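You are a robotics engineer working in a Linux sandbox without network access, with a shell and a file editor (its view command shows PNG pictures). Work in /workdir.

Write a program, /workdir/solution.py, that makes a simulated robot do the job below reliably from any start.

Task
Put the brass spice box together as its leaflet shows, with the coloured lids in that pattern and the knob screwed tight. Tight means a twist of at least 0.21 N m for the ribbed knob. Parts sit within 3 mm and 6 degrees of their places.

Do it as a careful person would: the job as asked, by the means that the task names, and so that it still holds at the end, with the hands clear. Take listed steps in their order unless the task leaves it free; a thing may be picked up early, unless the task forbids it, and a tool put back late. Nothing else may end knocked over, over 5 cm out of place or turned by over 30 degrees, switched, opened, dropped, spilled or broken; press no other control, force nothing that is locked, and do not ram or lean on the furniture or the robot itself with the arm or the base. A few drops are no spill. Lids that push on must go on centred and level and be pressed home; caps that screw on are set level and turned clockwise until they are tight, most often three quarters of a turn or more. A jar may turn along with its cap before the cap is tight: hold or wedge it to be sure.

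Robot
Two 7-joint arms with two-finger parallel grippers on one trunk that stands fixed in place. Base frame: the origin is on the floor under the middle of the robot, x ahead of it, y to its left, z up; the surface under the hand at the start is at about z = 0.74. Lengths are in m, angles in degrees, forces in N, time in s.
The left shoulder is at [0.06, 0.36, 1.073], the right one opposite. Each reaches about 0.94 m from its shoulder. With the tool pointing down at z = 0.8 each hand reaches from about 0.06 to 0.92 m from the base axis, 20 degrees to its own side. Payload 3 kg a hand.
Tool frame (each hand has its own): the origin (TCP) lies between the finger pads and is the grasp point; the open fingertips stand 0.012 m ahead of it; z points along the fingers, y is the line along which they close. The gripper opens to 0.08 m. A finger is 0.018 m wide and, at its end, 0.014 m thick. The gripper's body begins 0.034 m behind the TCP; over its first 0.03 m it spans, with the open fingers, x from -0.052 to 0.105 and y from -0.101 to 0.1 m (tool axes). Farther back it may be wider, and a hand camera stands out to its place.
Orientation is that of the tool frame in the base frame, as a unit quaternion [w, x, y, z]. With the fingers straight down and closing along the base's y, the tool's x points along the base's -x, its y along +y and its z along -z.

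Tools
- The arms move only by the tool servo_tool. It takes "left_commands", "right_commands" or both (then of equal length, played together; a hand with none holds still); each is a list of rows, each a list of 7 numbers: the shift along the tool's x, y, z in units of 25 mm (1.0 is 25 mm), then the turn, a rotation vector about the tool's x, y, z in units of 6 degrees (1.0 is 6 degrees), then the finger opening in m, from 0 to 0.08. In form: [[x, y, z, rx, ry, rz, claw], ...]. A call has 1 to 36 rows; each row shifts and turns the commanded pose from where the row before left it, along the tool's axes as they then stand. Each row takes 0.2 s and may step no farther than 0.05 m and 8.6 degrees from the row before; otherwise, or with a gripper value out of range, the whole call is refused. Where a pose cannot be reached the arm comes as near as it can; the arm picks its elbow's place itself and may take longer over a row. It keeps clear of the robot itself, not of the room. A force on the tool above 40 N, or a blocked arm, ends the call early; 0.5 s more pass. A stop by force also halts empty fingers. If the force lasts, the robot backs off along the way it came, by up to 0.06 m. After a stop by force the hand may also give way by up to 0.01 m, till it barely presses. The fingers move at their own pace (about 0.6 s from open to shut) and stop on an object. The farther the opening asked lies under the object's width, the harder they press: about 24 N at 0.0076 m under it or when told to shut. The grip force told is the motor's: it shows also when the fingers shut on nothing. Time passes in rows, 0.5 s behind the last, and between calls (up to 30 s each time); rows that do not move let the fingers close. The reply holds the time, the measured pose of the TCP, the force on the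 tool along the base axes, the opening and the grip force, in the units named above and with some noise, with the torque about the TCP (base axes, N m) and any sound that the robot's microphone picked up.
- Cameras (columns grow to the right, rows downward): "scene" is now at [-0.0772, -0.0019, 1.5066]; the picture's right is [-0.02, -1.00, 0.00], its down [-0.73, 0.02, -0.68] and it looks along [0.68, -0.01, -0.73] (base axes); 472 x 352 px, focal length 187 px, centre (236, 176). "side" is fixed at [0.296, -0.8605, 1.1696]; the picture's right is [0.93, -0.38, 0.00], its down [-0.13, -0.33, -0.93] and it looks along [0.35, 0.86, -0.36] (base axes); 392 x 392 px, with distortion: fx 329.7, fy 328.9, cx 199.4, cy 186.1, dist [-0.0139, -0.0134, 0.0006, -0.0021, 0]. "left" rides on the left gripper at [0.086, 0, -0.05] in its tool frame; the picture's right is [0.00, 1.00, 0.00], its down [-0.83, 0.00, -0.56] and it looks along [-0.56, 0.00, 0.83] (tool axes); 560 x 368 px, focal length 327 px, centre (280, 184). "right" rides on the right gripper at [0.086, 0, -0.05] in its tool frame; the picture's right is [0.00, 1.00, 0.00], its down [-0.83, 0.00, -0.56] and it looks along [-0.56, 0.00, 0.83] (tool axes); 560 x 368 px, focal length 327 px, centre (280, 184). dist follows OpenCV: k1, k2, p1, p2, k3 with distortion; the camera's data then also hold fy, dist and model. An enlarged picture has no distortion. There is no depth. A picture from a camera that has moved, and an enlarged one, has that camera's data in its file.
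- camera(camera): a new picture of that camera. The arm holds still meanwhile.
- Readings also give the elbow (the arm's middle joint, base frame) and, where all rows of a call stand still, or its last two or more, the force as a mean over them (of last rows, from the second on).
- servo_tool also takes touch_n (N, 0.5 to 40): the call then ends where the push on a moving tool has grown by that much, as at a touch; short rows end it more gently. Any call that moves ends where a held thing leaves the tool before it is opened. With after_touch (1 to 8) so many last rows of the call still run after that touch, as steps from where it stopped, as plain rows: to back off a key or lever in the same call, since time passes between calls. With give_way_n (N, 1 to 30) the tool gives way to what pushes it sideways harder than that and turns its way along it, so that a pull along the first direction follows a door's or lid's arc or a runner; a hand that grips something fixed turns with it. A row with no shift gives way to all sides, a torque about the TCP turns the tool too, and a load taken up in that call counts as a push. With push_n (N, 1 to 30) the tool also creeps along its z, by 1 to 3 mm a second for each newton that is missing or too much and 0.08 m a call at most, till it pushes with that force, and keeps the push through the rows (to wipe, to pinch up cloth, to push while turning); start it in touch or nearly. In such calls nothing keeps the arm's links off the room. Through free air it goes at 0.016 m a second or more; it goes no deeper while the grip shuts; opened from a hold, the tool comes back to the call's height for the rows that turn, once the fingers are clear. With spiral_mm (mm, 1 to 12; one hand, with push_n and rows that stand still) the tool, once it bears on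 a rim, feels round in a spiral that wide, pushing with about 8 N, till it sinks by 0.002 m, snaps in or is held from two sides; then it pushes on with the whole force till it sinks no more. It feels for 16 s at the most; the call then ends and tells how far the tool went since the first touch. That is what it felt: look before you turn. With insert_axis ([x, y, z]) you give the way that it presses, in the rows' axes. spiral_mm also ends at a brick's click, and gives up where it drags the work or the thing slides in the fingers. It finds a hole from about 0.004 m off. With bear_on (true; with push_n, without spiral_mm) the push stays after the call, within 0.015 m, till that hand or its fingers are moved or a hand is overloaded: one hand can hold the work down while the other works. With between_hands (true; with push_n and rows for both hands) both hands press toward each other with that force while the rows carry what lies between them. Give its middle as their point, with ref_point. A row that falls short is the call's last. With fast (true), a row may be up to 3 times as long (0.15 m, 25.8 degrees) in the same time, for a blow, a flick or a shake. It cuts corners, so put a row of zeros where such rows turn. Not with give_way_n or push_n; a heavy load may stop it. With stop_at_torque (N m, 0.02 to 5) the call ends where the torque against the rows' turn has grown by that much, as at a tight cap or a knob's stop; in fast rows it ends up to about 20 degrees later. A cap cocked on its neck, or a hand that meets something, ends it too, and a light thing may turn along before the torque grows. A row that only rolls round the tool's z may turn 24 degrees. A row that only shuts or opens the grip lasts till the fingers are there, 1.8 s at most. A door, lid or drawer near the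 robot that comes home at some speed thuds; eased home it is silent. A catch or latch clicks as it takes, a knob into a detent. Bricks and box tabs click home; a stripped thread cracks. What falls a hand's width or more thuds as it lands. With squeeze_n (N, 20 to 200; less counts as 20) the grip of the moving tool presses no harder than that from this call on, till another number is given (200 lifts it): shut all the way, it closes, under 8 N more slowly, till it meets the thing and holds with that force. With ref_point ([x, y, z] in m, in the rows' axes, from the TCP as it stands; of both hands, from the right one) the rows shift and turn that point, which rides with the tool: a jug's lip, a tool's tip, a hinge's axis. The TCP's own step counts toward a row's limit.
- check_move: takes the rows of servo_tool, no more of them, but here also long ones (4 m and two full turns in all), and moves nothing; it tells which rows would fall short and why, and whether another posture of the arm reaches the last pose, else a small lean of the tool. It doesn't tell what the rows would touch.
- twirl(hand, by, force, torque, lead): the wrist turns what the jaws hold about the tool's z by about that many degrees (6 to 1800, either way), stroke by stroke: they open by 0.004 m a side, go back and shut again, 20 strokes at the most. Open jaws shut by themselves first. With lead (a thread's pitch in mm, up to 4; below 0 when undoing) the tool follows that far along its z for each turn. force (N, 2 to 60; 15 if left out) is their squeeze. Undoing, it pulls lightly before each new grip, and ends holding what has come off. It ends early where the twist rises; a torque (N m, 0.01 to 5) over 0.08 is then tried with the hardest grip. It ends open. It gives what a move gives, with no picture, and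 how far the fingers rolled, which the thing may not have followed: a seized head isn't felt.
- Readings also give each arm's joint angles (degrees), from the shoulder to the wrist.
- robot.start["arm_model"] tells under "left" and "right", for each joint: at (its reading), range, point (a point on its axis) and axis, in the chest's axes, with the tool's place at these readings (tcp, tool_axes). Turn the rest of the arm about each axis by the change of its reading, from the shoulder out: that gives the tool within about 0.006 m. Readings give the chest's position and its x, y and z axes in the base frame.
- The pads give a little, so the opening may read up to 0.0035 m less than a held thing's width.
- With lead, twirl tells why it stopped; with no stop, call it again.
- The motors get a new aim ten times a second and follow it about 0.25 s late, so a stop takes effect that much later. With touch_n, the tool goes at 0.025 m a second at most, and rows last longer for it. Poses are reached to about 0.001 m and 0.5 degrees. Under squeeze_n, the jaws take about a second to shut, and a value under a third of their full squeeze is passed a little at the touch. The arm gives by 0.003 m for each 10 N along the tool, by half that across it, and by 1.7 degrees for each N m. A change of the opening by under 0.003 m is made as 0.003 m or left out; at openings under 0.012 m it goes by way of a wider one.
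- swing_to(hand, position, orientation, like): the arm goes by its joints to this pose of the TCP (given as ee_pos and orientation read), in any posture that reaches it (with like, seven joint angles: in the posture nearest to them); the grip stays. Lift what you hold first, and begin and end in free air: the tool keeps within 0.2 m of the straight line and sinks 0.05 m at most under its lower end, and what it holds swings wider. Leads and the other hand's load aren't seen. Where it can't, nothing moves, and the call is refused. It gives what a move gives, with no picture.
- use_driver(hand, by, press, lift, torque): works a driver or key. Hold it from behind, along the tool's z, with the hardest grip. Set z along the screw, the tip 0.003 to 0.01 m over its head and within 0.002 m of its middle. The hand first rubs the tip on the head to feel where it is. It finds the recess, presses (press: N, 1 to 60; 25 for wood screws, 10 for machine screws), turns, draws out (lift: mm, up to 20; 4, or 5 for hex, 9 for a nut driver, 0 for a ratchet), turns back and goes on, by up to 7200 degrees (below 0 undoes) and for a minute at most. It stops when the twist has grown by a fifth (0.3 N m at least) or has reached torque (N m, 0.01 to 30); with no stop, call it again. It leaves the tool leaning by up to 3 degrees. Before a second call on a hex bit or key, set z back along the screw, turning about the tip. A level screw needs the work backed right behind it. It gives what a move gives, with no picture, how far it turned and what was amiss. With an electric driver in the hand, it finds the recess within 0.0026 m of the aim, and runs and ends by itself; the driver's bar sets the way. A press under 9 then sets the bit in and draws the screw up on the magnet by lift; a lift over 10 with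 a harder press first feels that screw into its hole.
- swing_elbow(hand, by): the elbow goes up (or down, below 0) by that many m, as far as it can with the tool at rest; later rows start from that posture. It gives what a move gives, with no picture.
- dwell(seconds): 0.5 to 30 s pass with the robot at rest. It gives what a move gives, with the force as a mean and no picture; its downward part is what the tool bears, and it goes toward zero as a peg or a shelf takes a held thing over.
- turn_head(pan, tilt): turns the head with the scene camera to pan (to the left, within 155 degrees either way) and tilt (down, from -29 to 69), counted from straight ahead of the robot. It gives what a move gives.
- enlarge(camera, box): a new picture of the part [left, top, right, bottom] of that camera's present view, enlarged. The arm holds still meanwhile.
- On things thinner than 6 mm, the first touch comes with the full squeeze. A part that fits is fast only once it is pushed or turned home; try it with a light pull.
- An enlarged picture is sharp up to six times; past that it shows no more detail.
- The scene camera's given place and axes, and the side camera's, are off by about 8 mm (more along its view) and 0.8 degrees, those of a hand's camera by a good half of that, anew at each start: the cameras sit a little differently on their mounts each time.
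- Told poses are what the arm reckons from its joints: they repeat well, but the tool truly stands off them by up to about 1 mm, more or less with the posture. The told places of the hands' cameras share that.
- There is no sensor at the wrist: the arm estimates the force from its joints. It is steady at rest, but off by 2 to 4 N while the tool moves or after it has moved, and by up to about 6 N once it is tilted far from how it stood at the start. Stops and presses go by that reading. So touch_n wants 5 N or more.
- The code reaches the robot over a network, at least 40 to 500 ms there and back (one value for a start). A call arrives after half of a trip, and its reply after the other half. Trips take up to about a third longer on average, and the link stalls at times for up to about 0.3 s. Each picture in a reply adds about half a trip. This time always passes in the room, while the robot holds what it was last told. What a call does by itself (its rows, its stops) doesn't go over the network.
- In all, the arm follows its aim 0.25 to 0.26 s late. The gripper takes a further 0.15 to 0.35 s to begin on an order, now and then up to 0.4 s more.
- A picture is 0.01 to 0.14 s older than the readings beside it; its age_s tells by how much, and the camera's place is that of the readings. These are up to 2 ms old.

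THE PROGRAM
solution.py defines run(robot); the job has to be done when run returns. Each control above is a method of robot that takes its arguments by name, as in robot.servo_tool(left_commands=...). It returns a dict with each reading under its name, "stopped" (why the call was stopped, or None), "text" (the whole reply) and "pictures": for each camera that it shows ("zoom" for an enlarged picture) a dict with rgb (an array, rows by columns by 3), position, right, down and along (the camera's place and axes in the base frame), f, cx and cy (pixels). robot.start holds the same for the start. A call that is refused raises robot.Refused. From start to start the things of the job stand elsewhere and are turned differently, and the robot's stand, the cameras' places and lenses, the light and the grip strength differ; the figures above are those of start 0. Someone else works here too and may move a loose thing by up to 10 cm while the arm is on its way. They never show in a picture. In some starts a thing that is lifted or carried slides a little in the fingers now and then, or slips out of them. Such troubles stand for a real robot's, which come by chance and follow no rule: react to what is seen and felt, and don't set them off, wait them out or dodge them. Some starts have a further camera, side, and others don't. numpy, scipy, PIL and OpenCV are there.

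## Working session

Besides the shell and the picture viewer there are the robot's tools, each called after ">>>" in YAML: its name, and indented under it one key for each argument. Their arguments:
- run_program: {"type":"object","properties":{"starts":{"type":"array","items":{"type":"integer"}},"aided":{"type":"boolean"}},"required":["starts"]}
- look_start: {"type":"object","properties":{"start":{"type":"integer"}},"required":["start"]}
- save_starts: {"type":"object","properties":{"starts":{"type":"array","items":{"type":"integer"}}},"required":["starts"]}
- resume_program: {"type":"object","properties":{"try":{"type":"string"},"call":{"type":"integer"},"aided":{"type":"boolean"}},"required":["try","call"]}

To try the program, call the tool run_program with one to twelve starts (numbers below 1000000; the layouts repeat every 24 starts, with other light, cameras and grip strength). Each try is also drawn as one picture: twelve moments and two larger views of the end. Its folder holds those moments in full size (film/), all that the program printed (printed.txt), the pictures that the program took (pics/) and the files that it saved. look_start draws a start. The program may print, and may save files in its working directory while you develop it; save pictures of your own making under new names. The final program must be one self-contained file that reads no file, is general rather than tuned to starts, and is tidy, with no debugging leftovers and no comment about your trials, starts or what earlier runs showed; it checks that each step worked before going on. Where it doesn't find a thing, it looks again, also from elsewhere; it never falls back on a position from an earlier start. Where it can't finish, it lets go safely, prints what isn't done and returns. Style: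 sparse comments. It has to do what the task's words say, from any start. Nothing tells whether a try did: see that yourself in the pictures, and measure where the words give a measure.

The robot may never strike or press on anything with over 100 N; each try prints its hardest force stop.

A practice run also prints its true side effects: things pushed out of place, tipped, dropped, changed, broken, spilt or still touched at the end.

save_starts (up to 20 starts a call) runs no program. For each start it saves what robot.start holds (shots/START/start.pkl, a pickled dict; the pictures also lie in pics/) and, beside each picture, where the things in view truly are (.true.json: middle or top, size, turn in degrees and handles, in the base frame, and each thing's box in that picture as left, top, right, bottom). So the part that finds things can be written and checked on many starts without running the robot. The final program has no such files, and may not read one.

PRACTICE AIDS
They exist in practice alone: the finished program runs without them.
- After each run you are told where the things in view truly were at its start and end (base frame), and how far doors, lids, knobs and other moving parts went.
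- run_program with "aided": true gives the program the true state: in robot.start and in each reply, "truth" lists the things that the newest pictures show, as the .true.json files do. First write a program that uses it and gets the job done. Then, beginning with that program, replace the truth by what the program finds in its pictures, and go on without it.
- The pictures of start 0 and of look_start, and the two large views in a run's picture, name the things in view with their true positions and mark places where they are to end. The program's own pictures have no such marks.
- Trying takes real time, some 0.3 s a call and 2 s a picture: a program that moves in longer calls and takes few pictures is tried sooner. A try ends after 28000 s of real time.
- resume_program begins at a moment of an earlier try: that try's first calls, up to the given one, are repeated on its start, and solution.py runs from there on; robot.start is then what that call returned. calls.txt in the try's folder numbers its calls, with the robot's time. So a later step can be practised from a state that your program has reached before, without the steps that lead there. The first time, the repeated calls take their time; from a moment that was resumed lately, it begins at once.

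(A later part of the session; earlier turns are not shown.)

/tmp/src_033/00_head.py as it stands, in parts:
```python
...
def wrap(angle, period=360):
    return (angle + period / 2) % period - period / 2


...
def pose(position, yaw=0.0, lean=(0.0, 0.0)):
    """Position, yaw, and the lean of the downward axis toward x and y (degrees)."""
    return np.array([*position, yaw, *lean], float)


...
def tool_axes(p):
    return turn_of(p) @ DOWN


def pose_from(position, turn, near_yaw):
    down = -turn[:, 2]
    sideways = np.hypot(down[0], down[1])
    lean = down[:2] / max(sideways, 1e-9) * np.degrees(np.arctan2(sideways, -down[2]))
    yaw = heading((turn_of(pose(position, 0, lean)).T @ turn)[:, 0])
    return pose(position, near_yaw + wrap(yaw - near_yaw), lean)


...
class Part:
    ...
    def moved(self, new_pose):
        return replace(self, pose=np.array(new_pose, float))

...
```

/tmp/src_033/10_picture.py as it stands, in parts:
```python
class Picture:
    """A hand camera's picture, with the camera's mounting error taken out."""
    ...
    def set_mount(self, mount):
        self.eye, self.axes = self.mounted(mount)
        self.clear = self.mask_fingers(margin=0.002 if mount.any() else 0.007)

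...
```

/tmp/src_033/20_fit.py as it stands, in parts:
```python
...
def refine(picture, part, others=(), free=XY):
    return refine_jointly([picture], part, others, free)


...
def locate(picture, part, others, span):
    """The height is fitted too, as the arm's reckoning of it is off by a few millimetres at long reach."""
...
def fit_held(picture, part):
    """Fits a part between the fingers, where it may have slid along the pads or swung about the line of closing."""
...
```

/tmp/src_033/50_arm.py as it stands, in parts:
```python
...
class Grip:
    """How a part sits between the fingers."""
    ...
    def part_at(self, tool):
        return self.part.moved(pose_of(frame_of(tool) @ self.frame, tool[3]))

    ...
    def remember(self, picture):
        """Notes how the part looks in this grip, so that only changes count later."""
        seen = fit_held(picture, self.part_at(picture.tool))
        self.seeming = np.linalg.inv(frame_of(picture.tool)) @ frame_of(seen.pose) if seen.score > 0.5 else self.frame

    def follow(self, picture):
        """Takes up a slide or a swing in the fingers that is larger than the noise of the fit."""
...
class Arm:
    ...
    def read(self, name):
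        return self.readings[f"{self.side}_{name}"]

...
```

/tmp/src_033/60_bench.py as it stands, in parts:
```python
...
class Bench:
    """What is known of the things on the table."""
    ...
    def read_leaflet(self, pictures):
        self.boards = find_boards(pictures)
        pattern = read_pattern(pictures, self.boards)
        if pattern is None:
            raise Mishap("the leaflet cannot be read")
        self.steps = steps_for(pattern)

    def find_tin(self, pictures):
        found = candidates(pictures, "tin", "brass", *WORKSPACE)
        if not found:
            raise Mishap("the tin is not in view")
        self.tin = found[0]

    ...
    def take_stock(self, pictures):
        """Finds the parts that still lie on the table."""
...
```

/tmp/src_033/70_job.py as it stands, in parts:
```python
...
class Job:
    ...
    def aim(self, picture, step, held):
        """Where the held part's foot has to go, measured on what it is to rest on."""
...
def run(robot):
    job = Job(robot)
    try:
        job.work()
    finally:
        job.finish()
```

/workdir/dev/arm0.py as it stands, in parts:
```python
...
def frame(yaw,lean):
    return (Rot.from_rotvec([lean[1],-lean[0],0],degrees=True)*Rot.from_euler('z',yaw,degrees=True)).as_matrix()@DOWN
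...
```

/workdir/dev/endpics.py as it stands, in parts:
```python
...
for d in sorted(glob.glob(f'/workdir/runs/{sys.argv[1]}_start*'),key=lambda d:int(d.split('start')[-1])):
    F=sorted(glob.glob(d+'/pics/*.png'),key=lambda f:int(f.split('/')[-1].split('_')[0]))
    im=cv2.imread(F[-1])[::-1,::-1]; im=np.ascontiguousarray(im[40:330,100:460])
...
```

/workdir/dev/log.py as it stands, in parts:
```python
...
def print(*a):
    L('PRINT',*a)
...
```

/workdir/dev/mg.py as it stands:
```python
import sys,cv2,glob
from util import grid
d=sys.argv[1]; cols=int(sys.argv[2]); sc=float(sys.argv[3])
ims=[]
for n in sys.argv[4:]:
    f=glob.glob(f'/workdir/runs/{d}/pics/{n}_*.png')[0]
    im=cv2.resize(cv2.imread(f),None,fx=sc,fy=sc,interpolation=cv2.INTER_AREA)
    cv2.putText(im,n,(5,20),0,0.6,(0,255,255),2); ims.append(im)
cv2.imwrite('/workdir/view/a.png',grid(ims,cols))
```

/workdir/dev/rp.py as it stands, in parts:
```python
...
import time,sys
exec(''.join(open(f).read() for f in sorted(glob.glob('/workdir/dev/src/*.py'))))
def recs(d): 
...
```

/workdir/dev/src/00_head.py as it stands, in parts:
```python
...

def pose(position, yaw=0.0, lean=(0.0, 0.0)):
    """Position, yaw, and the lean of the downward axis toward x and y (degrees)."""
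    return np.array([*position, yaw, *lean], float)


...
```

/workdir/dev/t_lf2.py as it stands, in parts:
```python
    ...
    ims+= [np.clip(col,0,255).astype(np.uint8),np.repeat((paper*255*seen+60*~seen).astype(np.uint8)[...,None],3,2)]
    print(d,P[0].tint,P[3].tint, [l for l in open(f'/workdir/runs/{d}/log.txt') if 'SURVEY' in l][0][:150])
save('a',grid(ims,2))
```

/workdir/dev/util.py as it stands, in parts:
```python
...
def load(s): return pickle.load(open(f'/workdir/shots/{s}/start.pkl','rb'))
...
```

```bash
cd /workdir/dev; cat > off.py <<'E'
"""Offline access to the pictures of a clean run."""
import json,glob,cv2,numpy as np,types,sys
src=''.join(open(f).read() for f in sorted(glob.glob('/workdir/dev/src/*.py')))
S=types.ModuleType('S'); sys.modules['S']=S; exec(src,S.__dict__)
class Run:
    def __init__(s,d):
        s.d='/workdir/runs/'+d
        s.F=[f for f in sorted(glob.glob(s.d+'/pics/*.png'),key=lambda f:int(f.split('/')[-1].split('_')[0])) if '/000_' not in f]
        s.N=[int(f.split('/')[-1].split('_')[0]) for f in s.F]
        s.mount={'left':np.zeros(6),'right':np.zeros(6)}; s.tint={'left':None,'right':None}
        s.geo={}
        for side in ('left','right'):
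            j=json.load(open(f'{s.d}/pics/000_{side}.json')); s.geo[side]=j
    def pic(s,n,opening=0.0):
        f=s.F[s.N.index(n)]; side=f.split('_')[-1][:-4]
        j=json.load(open(f[:-4]+'.json')); j['rgb']=cv2.imread(f)[...,::-1]
        r,d,a=(np.array(j[k]) for k in ('right','down','along'))
        loc=np.column_stack([[0,1,0],[-0.83,0,-0.56],[-0.56,0,0.83]]).astype(float); loc/=np.linalg.norm(loc,axis=0)
        g=s.geo[side]; T=np.diag([-1.,1,-1]); 
        loc=LOC
        R=np.column_stack([r,d,a])@loc.T
        pos=np.array(j['position'])-R@[0.086,0,-0.05]
        tool=S.pose_from(pos,R@S.DOWN,0)
        p=S.Picture(j,tool,opening,s.mount[side],s.tint[side]); s.tint[side]=p.tint; p.side=side
        return p
    def calibrate(s):
        v={'right':[s.pic(n) for n in s.N[:3]],'left':[s.pic(n) for n in s.N[3:6]]}
        b=S.Bench(); b.find_tin(v['right']+v['left']); k=6
        for side in ('left','right'):
            P=[s.pic(n) for n in s.N[k:k+4]]; k+=4; assert all(p.side==side for p in P)
            m,t=S.calibrate([*P,v[side][1]],b.tin); s.mount[side]=m
            b.tin=t.moved(S.pose(t.pose[:3],-90+S.wrap(t.pose[3]+90,60)))
            for p in v[side]: p.set_mount(m)
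        P=v['right']+v['left']; b.read_leaflet(P); b.take_stock(P); s.bench=b
        return b
a=np.radians(33.95); LOC=np.column_stack([[0,1,0],[-np.cos(a),0,-np.sin(a)],[-np.sin(a),0,np.cos(a)]])
E
cat ../runs/034_start133/pics/000_left.json; echo
python - <<'E'
from off import *
R=Run('034_start133'); b=R.calibrate(); np.set_printoptions(precision=4,suppress=True,linewidth=150)
print(R.mount,b.tin.pose,[(str(p),p.xy) for p in b.loose if p.kind=='knob'])
import pickle; pickle.dump((R.mount,R.tint),open('/tmp/m133.pkl','wb'))
k=[p for p in b.loose if p.kind=='knob'][0]
for n,o in ((640,.046),(644,.046),(650,.0295)):
    p=R.pic(n,o); s=S.locate(p,k,(),0.01 if n==640 else 0.003); f=S.refine(p,S.refine(p,s,(),S.FREE),(),S.FREE)
    print(n,p.tool,'\n  ',s.pose,s.score,(s.pose[:3]-p.tool[:3])@S.tool_axes(p.tool)*1000,'\n  ',f.pose,f.score); k=s
g=S.Grip(s,p.tool); g.remember(p); print('seem',g.seeming[:3,3]*1000,g.frame[:3,3]*1000)
p=R.pic(655,.0295); e=g.part_at(p.tool); h=S.fit_held(p,e); print(p.tool,e.pose,h.pose,h.score,(h.pose[:3]-p.tool[:3])@S.tool_axes(p.tool)*1000)
g.follow(p); print(g.frame[:3,3]*1000)
b.tin.contents=tuple(b.steps[:-1])
J=S.Job.__new__(S.Job); J.bench=b; b.loose=[]
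print('aim',J.aim(p,b.steps[-1],g.part_at(p.tool)),b.tin.pose)
for n0,n1 in ((1427,1431),):
    p=R.pic(n0,.0295); k0=k.moved(S.pose([*p.tool[:2],S.TABLE])); s=S.locate(p,k0,(),0.003)
    print(n0,p.tool,s.pose,s.score,(s.pose[:3]-p.tool[:3])@S.tool_axes(p.tool)*1000)
    g=S.Grip(s,p.tool); g.remember(p); p=R.pic(n1,.0295); print('aim',J.aim(p,b.steps[-1],g.part_at(p.tool)),b.tin.pose)
E
python mg.py 034_start133 2 1.3 650 655 1427 1431
```

```text
{"position": [0.5056, 0.3285, 1.1015], "right": [-0.0008, 1.0, 0.0002], "down": [0.8278, 0.0004, 0.5611], "along": [0.5611, 0.0007, -0.8278], "f": 326.9, "cx": 280.0, "cy": 184.0, "age_s": 0.082}
{'left': array([-0.0006, -0.0029,  0.0102, -0.0033, -0.0044, -0.0021]), 'right': array([ 0.009 , -0.0004,  0.0021,  0.0033, -0.0025, -0.0097])} [  0.5121  -0.0006   0.74   -62.5012   0.       0.    ] [('knob', array([0.805, 0.155]))]
640 [  0.8071   0.1556   0.8238 -36.6429  -0.1323  -0.1436] 
   [0.8075 0.1557 0.7397 0.     0.     0.    ] 0.8534978628158569 [-0.3035  0.5208 84.0443] 
   [ 0.8074  0.1556  0.7398  0.      0.0365 -0.2726] 0.8429216146469116
644 [  0.8075   0.1548   0.7881 -36.6877  -0.1258  -0.1419] 
   [0.8076 0.1561 0.7396 0.     0.     0.    ] 0.7920295596122742 [ 0.6576  1.2496 48.477 ] 
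   [ 0.8077  0.1559  0.7396  0.      0.2574 -0.3366] 0.819664478302002
650 [  0.8064   0.1556   0.7634 -36.576    0.2139  -0.1661] 
   [0.8075 0.1549 0.7388 0.     0.     0.    ] 0.7955496311187744 [-1.2443  0.0985 24.6192] 
   [ 0.8073  0.1549  0.7392  0.     -0.5323 -2.6962] 0.6930487155914307
seem [  0.9629  -0.0101 -24.2964] [  1.2443   0.0985 -24.6192]
[ 0.5108  0.0013  0.8914  7.4094 -0.021  -0.1464] [ 0.512   0.0015  0.8668  7.4091 -0.2903 -0.1754] [ 0.5108  0.0015  0.8677  7.4091  0.3083 -0.4375] 0.8422173857688904 [-0.1184  0.315  23.7071]
[  1.2443   0.0985 -24.6192]
aim [ 0.5106 -0.001   0.8279] [  0.5117  -0.0005   0.74   -62.4428   0.       0.    ]
1427 [ 0.579  -0.2621  0.763  41.651   0.3683  0.2531] [ 0.5795 -0.2612  0.7397  0.      0.      0.    ] 0.8576355576515198 [-0.8453  0.3478 23.2994]
aim [ 0.5138 -0.0014  0.8285] [  0.5127  -0.0007   0.74   -62.3922   0.       0.    ]
```

View /workdir/view/a.png

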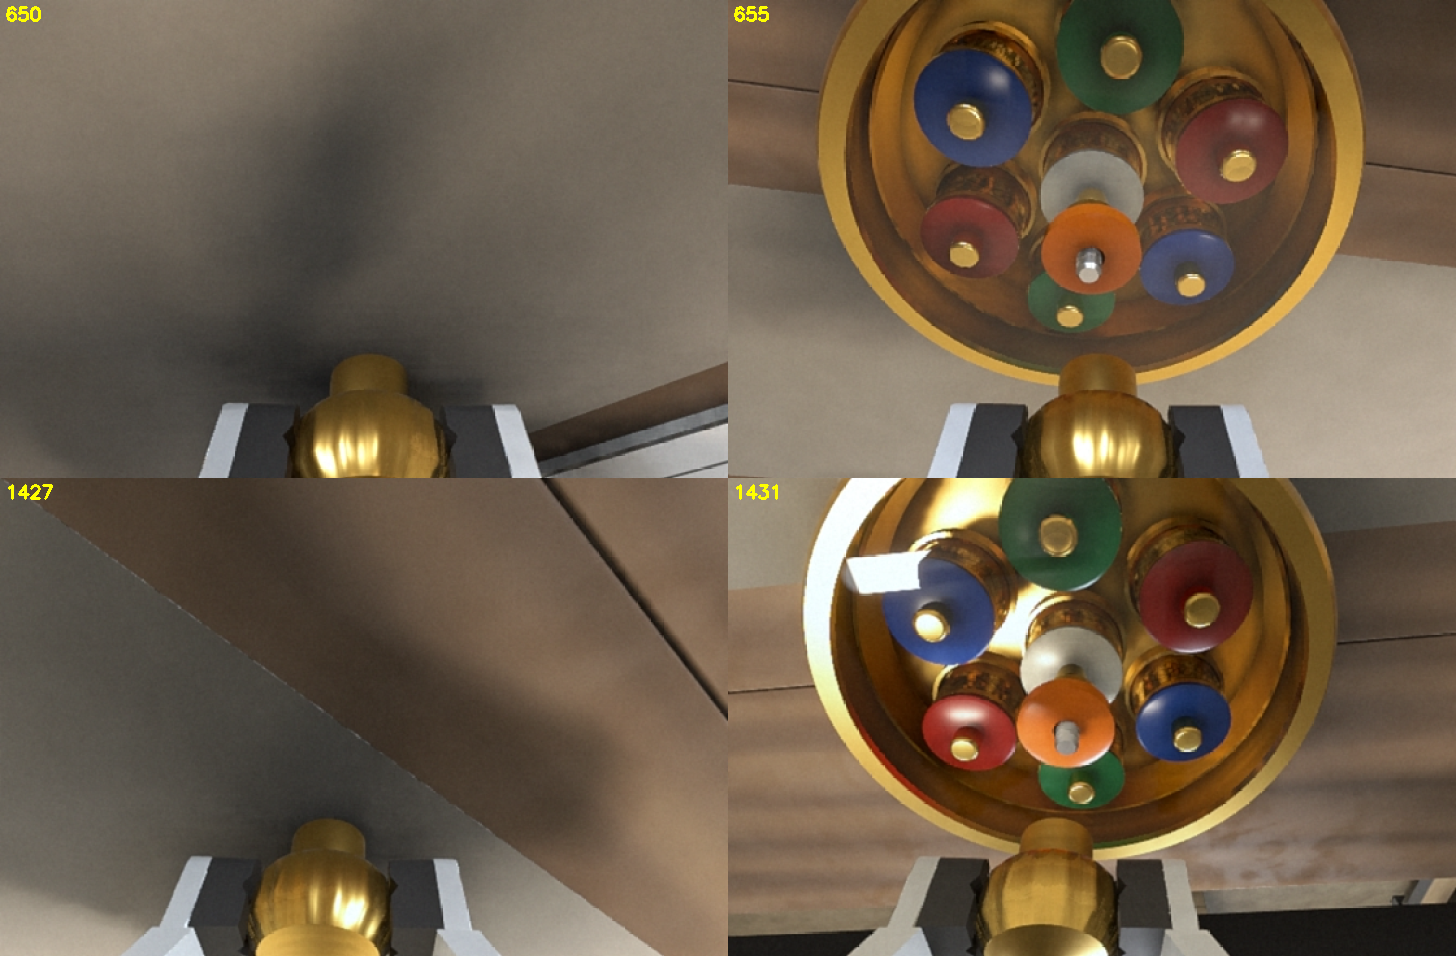

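```bash
cd /workdir; ls runs | sed 's/_start.*//' | sort | uniq -c | tr '\n' ';'; echo; for d in runs/0{2,3}*_start*; do [ -f $d/log.txt ] && grep -H -B4 "IN knob" $d/log.txt | grep -v "locate\|held" | sed 's/runs\///; s/\/log.txt//' | cut -c1-200; done | tail -120
```

```text
      1 003;      1 004;      6 005;      1 006;     11 007;      6 008;      1 009;      1 010;      1 011;      1 012;      1 013;      1 014;      1 015;     12 016;      1 017;      2 018;      8 019;      9 020;      4 021;      4 022;      3 023;      4 024;      3 025;     12 026;     12 027;      4 028;      1 029;      1 030;     12 031;      6 032;     12 033;     12 034;
020_start26-[491 809s]     l {'touch_n': 7} (0.6071 0.1002 0.8501 20.5 0.1 0.2) F [-1.2, 1.3, 1.3] tz 0.21 op 0.029 | stopped in row 8 (left hand): the force on the tool changed by as much as was aske
020_start26:[491 809s] IN knob (0.6075 0.1002 0.8506 20.6 -0.1 0.2) off [-0.4 -0.  -0.5] room 18.6
020_start30-[503 681s]     l {'touch_n': 7} (0.4465 0.0152 0.8497 4.8 -0.3 -0.2) F [2.3, 2.3, 1.9] tz 0.09 op 0.0285 | stopped in row 8 (left hand): the force on the tool changed by as much as was ask
020_start30:[503 681s] IN knob (0.4462 0.0153 0.8506 4.3 -0.1 -0.1) off [ 0.3 -0.1 -0.9] room 18.7
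020_start34-[512 657s]     l {'touch_n': 7} (0.4747 -0.0057 0.8503 4.8 0.2 0.1) F [2.3, -0.8, 0.5] tz 0.29 op 0.0286 | stopped in row 7 (left hand): the force on the tool changed by as much as was ask
020_start34:[512 657s] IN knob (0.4748 -0.0058 0.8509 4.6 0.3 0.2) off [-0.1  0.1 -0.6] room 18.6
020_start40-[508 593s]     l {'touch_n': 7} (0.6044 0.1002 0.8511 20.4 -0.5 0.1) F [1.1, -1.3, -0.1] tz -0.12 op 0.0292 | None
020_start40:[508 593s] IN knob (0.6053 0.1005 0.8537 20.6 -0.5 0.1) off [-0.9 -0.3 -2.6] room 20.1
020_start43-[521 629s]     l {'touch_n': 7} (0.5355 0.0596 0.8507 13.7 -0.4 0.1) F [0.4, 2.4, -1.1] tz 0.05 op 0.0293 | stopped in row 8 (left hand): the force on the tool changed by as much as was as
020_start43:[521 629s] IN knob (0.5356 0.0598 0.8513 13.6 -0.4 0.2) off [-0.1 -0.2 -0.6] room 19.0
020_start44-[508 582s]     l {'touch_n': 7} (0.5875 0.0002 0.8517 12.2 0.4 0.4) F [0.4, 0.6, 1.5] tz -0.08 op 0.0293 | stopped in row 8 (left hand): the force on the tool changed by as much as was ask
020_start44-[509 583s]     l {'touch_n': 10} (0.5875 0.0001 0.8517 12.2 0.5 0.5) F [-2.2, 2.6, 10.0] tz -0.06 op 0.0293 | None
020_start44:[509 583s] IN knob (0.5875 0.0005 0.8507 12.1 0.2 0.4) off [ 0.  -0.4  1. ] room 16.4
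020_start45-[484 621s]     l {'touch_n': 7} (0.5096 -0.1081 0.8500 -0.1 0.1 0.1) F [0.0, 0.0, 2.8] tz 0.08 op 0.0291 | stopped in row 7 (left hand): the force on the tool changed by as much as was ask
020_start45:[484 621s] IN knob (0.5099 -0.1081 0.8506 -0.1 0.2 0.1) off [-0.3 -0.  -0.6] room 18.3
024_start3-[1591 2128s]     l {'touch_n': 7} (0.5676 0.0530 0.8508 15.1 -0.1 -0.1) F [2.0, 0.7, 7.3] tz -0.07 op 0.029 | None
024_start3:[1591 2128s] IN knob (0.5665 0.0534 0.8518 14.9 0.1 -0.1) off [ 1.1 -0.4 -1. ] room 18.5
026_start49-[664 743s]     r {'touch_n': 7} (0.4663 -0.0332 0.8499 174.6 0.2 -0.2) F [0.3, -0.2, -0.2] tz 0.02 op 0.0292 | stopped in row 7 (right hand): the force on the tool changed by as much as wa
026_start49:[664 743s] IN knob (0.4672 -0.0332 0.8501 174.7 0.3 -0.2) off [-0.9  0.  -0.2] room 18.2
026_start50-[500 657s]     l {'touch_n': 7} (0.6057 0.1010 0.8492 20.7 -0.0 0.1) F [-0.6, -0.2, 1.1] tz -0.15 op 0.0289 | stopped in row 7 (left hand): the force on the tool changed by as much as was 
026_start50:[500 657s] IN knob (0.6056 0.1014 0.8498 20.7 -0.3 -0.1) off [ 0.1 -0.4 -0.6] room 18.1
026_start51-[506 672s]     l {'touch_n': 7} (0.5680 0.0531 0.8500 14.9 0.1 0.1) F [1.6, -0.3, 2.5] tz -0.08 op 0.0286 | stopped in row 7 (left hand): the force on the tool changed by as much as was as
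026_start51:[506 672s] IN knob (0.5680 0.0530 0.8503 14.9 0.1 0.1) off [ 0.   0.1 -0.3] room 18.3
026_start52-[550 818s]     l {'touch_n': 7} (0.6571 0.0496 0.8505 18.8 0.0 -0.1) F [-1.2, -0.1, 1.9] tz 0.12 op 0.0286 | stopped in row 7 (left hand): the force on the tool changed by as much as was a
026_start52:[550 818s] IN knob (0.6572 0.0492 0.8509 18.6 0.2 -0.3) off [-0.1  0.4 -0.4] room 18.2
026_start54-[507 602s]     l {'touch_n': 7} (0.4473 0.0148 0.8504 4.1 0.1 0.1) F [1.3, 0.1, -0.9] tz 0.03 op 0.0286 | stopped in row 7 (left hand): the force on the tool changed by as much as was aske
026_start54:[507 602s] IN knob (0.4471 0.0150 0.8512 4.4 -0.1 0.2) off [ 0.2 -0.2 -0.8] room 18.5
026_start58-[572 675s]     l {'touch_n': 7} (0.4743 -0.0040 0.8502 4.8 0.1 0.3) F [3.0, 2.6, 3.9] tz -0.04 op 0.0286 | stopped in row 8 (left hand): the force on the tool changed by as much as was ask
026_start58-[573 676s]     l {'touch_n': 10} (0.4747 -0.0048 0.8502 4.8 -0.0 0.3) F [3.0, 2.9, 3.4] tz -0.04 op 0.0286 | stopped in row 2 (left hand): the force on the tool changed by as much as was a
026_start58:[573 676s] IN knob (0.4744 -0.0047 0.8501 4.7 -0.2 0.3) off [ 0.3 -0.1  0.1] room 18.3
026_start64-[507 609s]     l {'touch_n': 7} (0.6061 0.0990 0.8507 20.3 -0.1 0.1) F [-0.8, 0.5, 5.8] tz 0.1 op 0.0291 | None
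026_start64:[507 609s] IN knob (0.6063 0.0995 0.8516 20.6 -0.2 0.2) off [-0.2 -0.5 -0.9] room 18.9
026_start67-[488 694s]     l {'touch_n': 7} (0.5337 0.0587 0.8505 14.1 0.0 -0.2) F [-1.7, -1.2, -1.4] tz -0.06 op 0.029 | stopped in row 8 (left hand): the force on the tool changed by as much as was 
026_start67:[488 694s] IN knob (0.5337 0.0587 0.8512 13.7 -0.1 -0.1) off [-0.   0.  -0.7] room 18.9
026_start68-[543 816s]     l {'touch_n': 7} (0.5895 0.0021 0.8513 11.7 0.5 0.5) F [1.0, 0.0, 1.5] tz 0.04 op 0.0291 | stopped in row 8 (left hand): the force on the tool changed by as much as was aske
026_start68-[544 817s]     l {'touch_n': 10} (0.5898 0.0020 0.8513 12.2 -0.0 0.5) F [-0.3, 0.4, 7.9] tz -0.01 op 0.0291 | None
026_start68:[544 817s] IN knob (0.5897 0.0020 0.8510 12.0 0.2 0.4) off [ 0.1 -0.   0.3] room 18.9
026_start69-[487 745s]     l {'touch_n': 7} (0.5098 -0.1073 0.8502 -0.2 -0.3 0.0) F [0.9, -1.2, 0.3] tz -0.06 op 0.0291 | stopped in row 7 (left hand): the force on the tool changed by as much as was 
026_start69:[487 745s] IN knob (0.5095 -0.1072 0.8503 -0.1 -0.2 -0.3) off [ 0.3 -0.1 -0.1] room 18.6
027_start48-[618 784s]     l {'touch_n': 7} (0.4854 0.0003 0.8511 5.6 0.3 -0.1) F [0.0, -0.7, 1.1] tz 0.2 op 0.0287 | stopped in row 8 (left hand): the force on the tool changed by as much as was aske
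027_start48-[619 785s]     l {'touch_n': 10} (0.4854 0.0003 0.8511 5.6 0.3 -0.1) F [-1.8, 1.5, 8.5] tz 0.2 op 0.0287 | None
027_start48:[619 785s] IN knob (0.4852 0.0004 0.8505 5.7 0.2 -0.0) off [ 0.2 -0.1  0.6] room 18.6
027_start53-[747 1018s]     l {'touch_n': 7} (0.5814 0.0081 0.8504 46.8 -0.1 -0.4) F [2.2, 3.9, 1.6] tz 0.0 op 0.0288 | None
027_start53:[747 1018s] IN knob (0.5810 0.0070 0.8531 47.0 -0.1 0.0) off [ 0.4  1.1 -2.7] room 19.5
027_start55-[599 782s]     l {'touch_n': 7} (0.6055 -0.0006 0.8508 12.3 -0.5 -0.0) F [-3.2, 1.6, 4.7] tz 0.01 op 0.0291 | None
027_start55:[599 782s] IN knob (0.6054 -0.0006 0.8513 12.7 -0.2 -0.2) off [ 0.1  0.  -0.5] room 18.6
027_start56-[747 1027s]     l {'touch_n': 7} (0.6454 0.0992 0.8513 22.1 0.6 -0.5) F [-0.2, 0.3, -0.4] tz 0.03 op 0.0285 | stopped in row 8 (left hand): the force on the tool changed by as much as was 
027_start56:[747 1027s] IN knob (0.6450 0.0985 0.8520 22.1 0.4 -0.1) off [ 0.4  0.7 -0.7] room 19.2
027_start59-[500 724s]     l {'touch_n': 7} (0.4901 0.0718 0.8506 12.1 0.2 -0.1) F [0.2, 0.1, 1.7] tz 0.07 op 0.0292 | stopped in row 8 (left hand): the force on the tool changed by as much as was ask
027_start59:[500 724s] IN knob (0.4899 0.0716 0.8518 12.0 0.2 -0.0) off [ 0.2  0.2 -1.2] room 19.1
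027_start61-[517 637s]     l {'touch_n': 7} (0.5118 -0.0010 0.8508 7.3 0.3 -0.7) F [-0.3, 0.1, -0.3] tz -0.06 op 0.0292 | stopped in row 7 (left hand): the force on the tool changed by as much as was 
027_start61:[517 637s] IN knob (0.5116 -0.0005 0.8510 7.5 0.2 -0.4) off [ 0.2 -0.5 -0.2] room 18.6
027_start62-[492 593s]     l {'touch_n': 7} (0.6073 0.0200 0.8538 14.5 -0.0 0.2) F [-0.4, 1.9, 1.0] tz -0.01 op 0.0288 | stopped in row 7 (left hand): the force on the tool changed by as much as was a
027_start62-[493 594s]     l {'touch_n': 10} (0.6073 0.0200 0.8538 14.6 -0.0 0.1) F [-2.4, 3.0, 7.4] tz 0.0 op 0.0288 | None
027_start62:[493 594s] IN knob (0.6071 0.0202 0.8534 14.2 -0.0 -0.0) off [ 0.2 -0.2  0.4] room 20.2
027_start63-[517 606s]     l {'touch_n': 7} (0.6506 -0.0364 0.8503 12.3 -0.2 -0.0) F [0.7, -0.1, -1.0] tz 0.02 op 0.0283 | stopped in row 8 (left hand): the force on the tool changed by as much as was
027_start63:[517 606s] IN knob (0.6504 -0.0368 0.8508 12.1 -0.2 -0.0) off [ 0.2  0.4 -0.5] room 18.6
027_start65-[633 906s]     l {'touch_n': 7} (0.6143 0.0245 0.8507 14.5 -0.0 0.2) F [-1.0, 1.1, 0.9] tz 0.19 op 0.0288 | stopped in row 8 (left hand): the force on the tool changed by as much as was as
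027_start65:[633 906s] IN knob (0.6136 0.0244 0.8510 14.8 -0.0 -0.0) off [ 0.7  0.1 -0.3] room 18.6
027_start66-[505 601s]     l {'touch_n': 7} (0.6050 -0.0007 0.8504 12.9 -0.1 0.2) F [-0.6, -0.5, 3.4] tz -0.1 op 0.029 | None
027_start66:[505 601s] IN knob (0.6048 -0.0008 0.8507 12.6 -0.0 -0.0) off [ 0.2  0.1 -0.3] room 17.7
027_start70-[491 610s]     l {'touch_n': 7} (0.5221 0.0902 0.8500 15.5 0.2 0.0) F [1.6, 0.5, 0.7] tz 0.06 op 0.0287 | stopped in row 8 (left hand): the force on the tool changed by as much as was aske
027_start70:[491 610s] IN knob (0.5213 0.0903 0.8504 15.7 0.1 0.1) off [ 0.8 -0.1 -0.4] room 18.2
027_start71-[522 649s]     l {'touch_n': 7} (0.5381 -0.0343 0.8507 6.2 0.3 0.4) F [-0.8, 0.2, -0.1] tz -0.05 op 0.0286 | stopped in row 7 (left hand): the force on the tool changed by as much as was a
027_start71:[522 649s] IN knob (0.5387 -0.0342 0.8512 6.5 0.3 0.1) off [-0.6 -0.1 -0.5] room 19.0
028_start72-[970 1187s]     l {'touch_n': 7} (0.4848 -0.0005 0.8508 5.7 0.1 -0.1) F [1.6, 2.1, -0.2] tz 0.17 op 0.0286 | stopped in row 7 (left hand): the force on the tool changed by as much as was a
028_start72:[970 1187s] IN knob (0.4845 -0.0001 0.8509 5.7 -0.0 -0.0) off [ 0.3 -0.4 -0.1] room 18.6
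028_start75-[659 966s]     l {'touch_n': 7} (0.5678 0.0525 0.8508 14.8 0.4 -0.1) F [1.6, -0.2, 1.1] tz 0.0 op 0.0287 | stopped in row 8 (left hand): the force on the tool changed by as much as was ask
028_start75-[660 967s]     l {'touch_n': 10} (0.5678 0.0524 0.8508 14.8 0.5 -0.1) F [-0.5, 1.1, 7.6] tz 0.02 op 0.0284 | None
028_start75:[660 967s] IN knob (0.5679 0.0529 0.8508 15.0 0.2 0.1) off [-0.1 -0.5  0. ] room 18.7
028_start79-[1147 1419s]     l {'touch_n': 7} (0.6068 -0.0004 0.8501 12.9 -0.3 -0.2) F [-0.9, -1.3, 0.6] tz 0.19 op 0.0293 | stopped in row 8 (left hand): the force on the tool changed by as much as w
028_start79:[1147 1419s] IN knob (0.6063 -0.0005 0.8514 12.7 -0.1 -0.1) off [ 0.5  0.1 -1.3] room 19.1
028_start86-[996 1259s]     l {'touch_n': 7} (0.6061 0.0222 0.8501 14.4 0.7 0.3) F [1.2, 0.7, 2.1] tz -0.09 op 0.0286 | None
028_start86:[996 1259s] IN knob (0.6054 0.0225 0.8515 14.3 0.4 0.2) off [ 0.7 -0.3 -1.4] room 18.5
032_start100-[537 688s]     l {'touch_n': 7} (0.6558 0.0496 0.8499 18.5 0.1 -0.3) F [2.1, -1.1, -0.4] tz 0.13 op 0.0286 | stopped in row 8 (left hand): the force on the tool changed by as much as was 
032_start100:[537 688s] IN knob (0.6560 0.0499 0.8505 18.6 -0.1 -0.1) off [-0.2 -0.3 -0.6] room 18.4
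032_start102-[526 751s]     l {'touch_n': 7} (0.4498 0.0159 0.8499 4.9 0.2 0.4) F [0.3, -0.1, 1.0] tz 0.2 op 0.0286 | stopped in row 8 (left hand): the force on the tool changed by as much as was aske
032_start102:[526 751s] IN knob (0.4501 0.0158 0.8500 4.5 0.0 0.2) off [-0.3  0.1 -0.1] room 18.2
032_start103-[511 626s]     l {'touch_n': 7} (0.6073 -0.0010 0.8508 12.1 0.3 0.0) F [-2.1, 0.3, 3.8] tz 0.11 op 0.0291 | None
032_start103:[511 626s] IN knob (0.6073 -0.0012 0.8518 12.6 0.4 0.3) off [-0.   0.2 -1. ] room 19.4
032_start104-[558 909s]     l {'touch_n': 7} (0.6471 0.1004 0.8511 22.3 0.4 0.4) F [-0.1, -0.9, -0.3] tz 0.28 op 0.0287 | stopped in row 7 (left hand): the force on the tool changed by as much as was 
032_start104:[558 909s] IN knob (0.6468 0.1006 0.8521 22.1 0.2 -0.0) off [ 0.3 -0.2 -1. ] room 19.5
032_start107-[578 760s]     l {'touch_n': 7} (0.4898 0.0722 0.8513 12.1 -0.2 -0.3) F [-1.0, 0.1, -1.7] tz 0.24 op 0.0293 | stopped in row 8 (left hand): the force on the tool changed by as much as was
032_start107:[578 760s] IN knob (0.4894 0.0714 0.8525 12.1 0.1 -0.2) off [ 0.4  0.8 -1.2] room 19.7
032_start109-[535 721s]     l {'touch_n': 7} (0.5112 -0.0006 0.8496 7.6 0.3 0.0) F [1.5, -0.3, 2.1] tz 0.15 op 0.0291 | stopped in row 7 (left hand): the force on the tool changed by as much as was as
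032_start109:[535 721s] IN knob (0.5111 -0.0011 0.8500 7.4 0.1 0.2) off [ 0.1  0.5 -0.4] room 18.2
```

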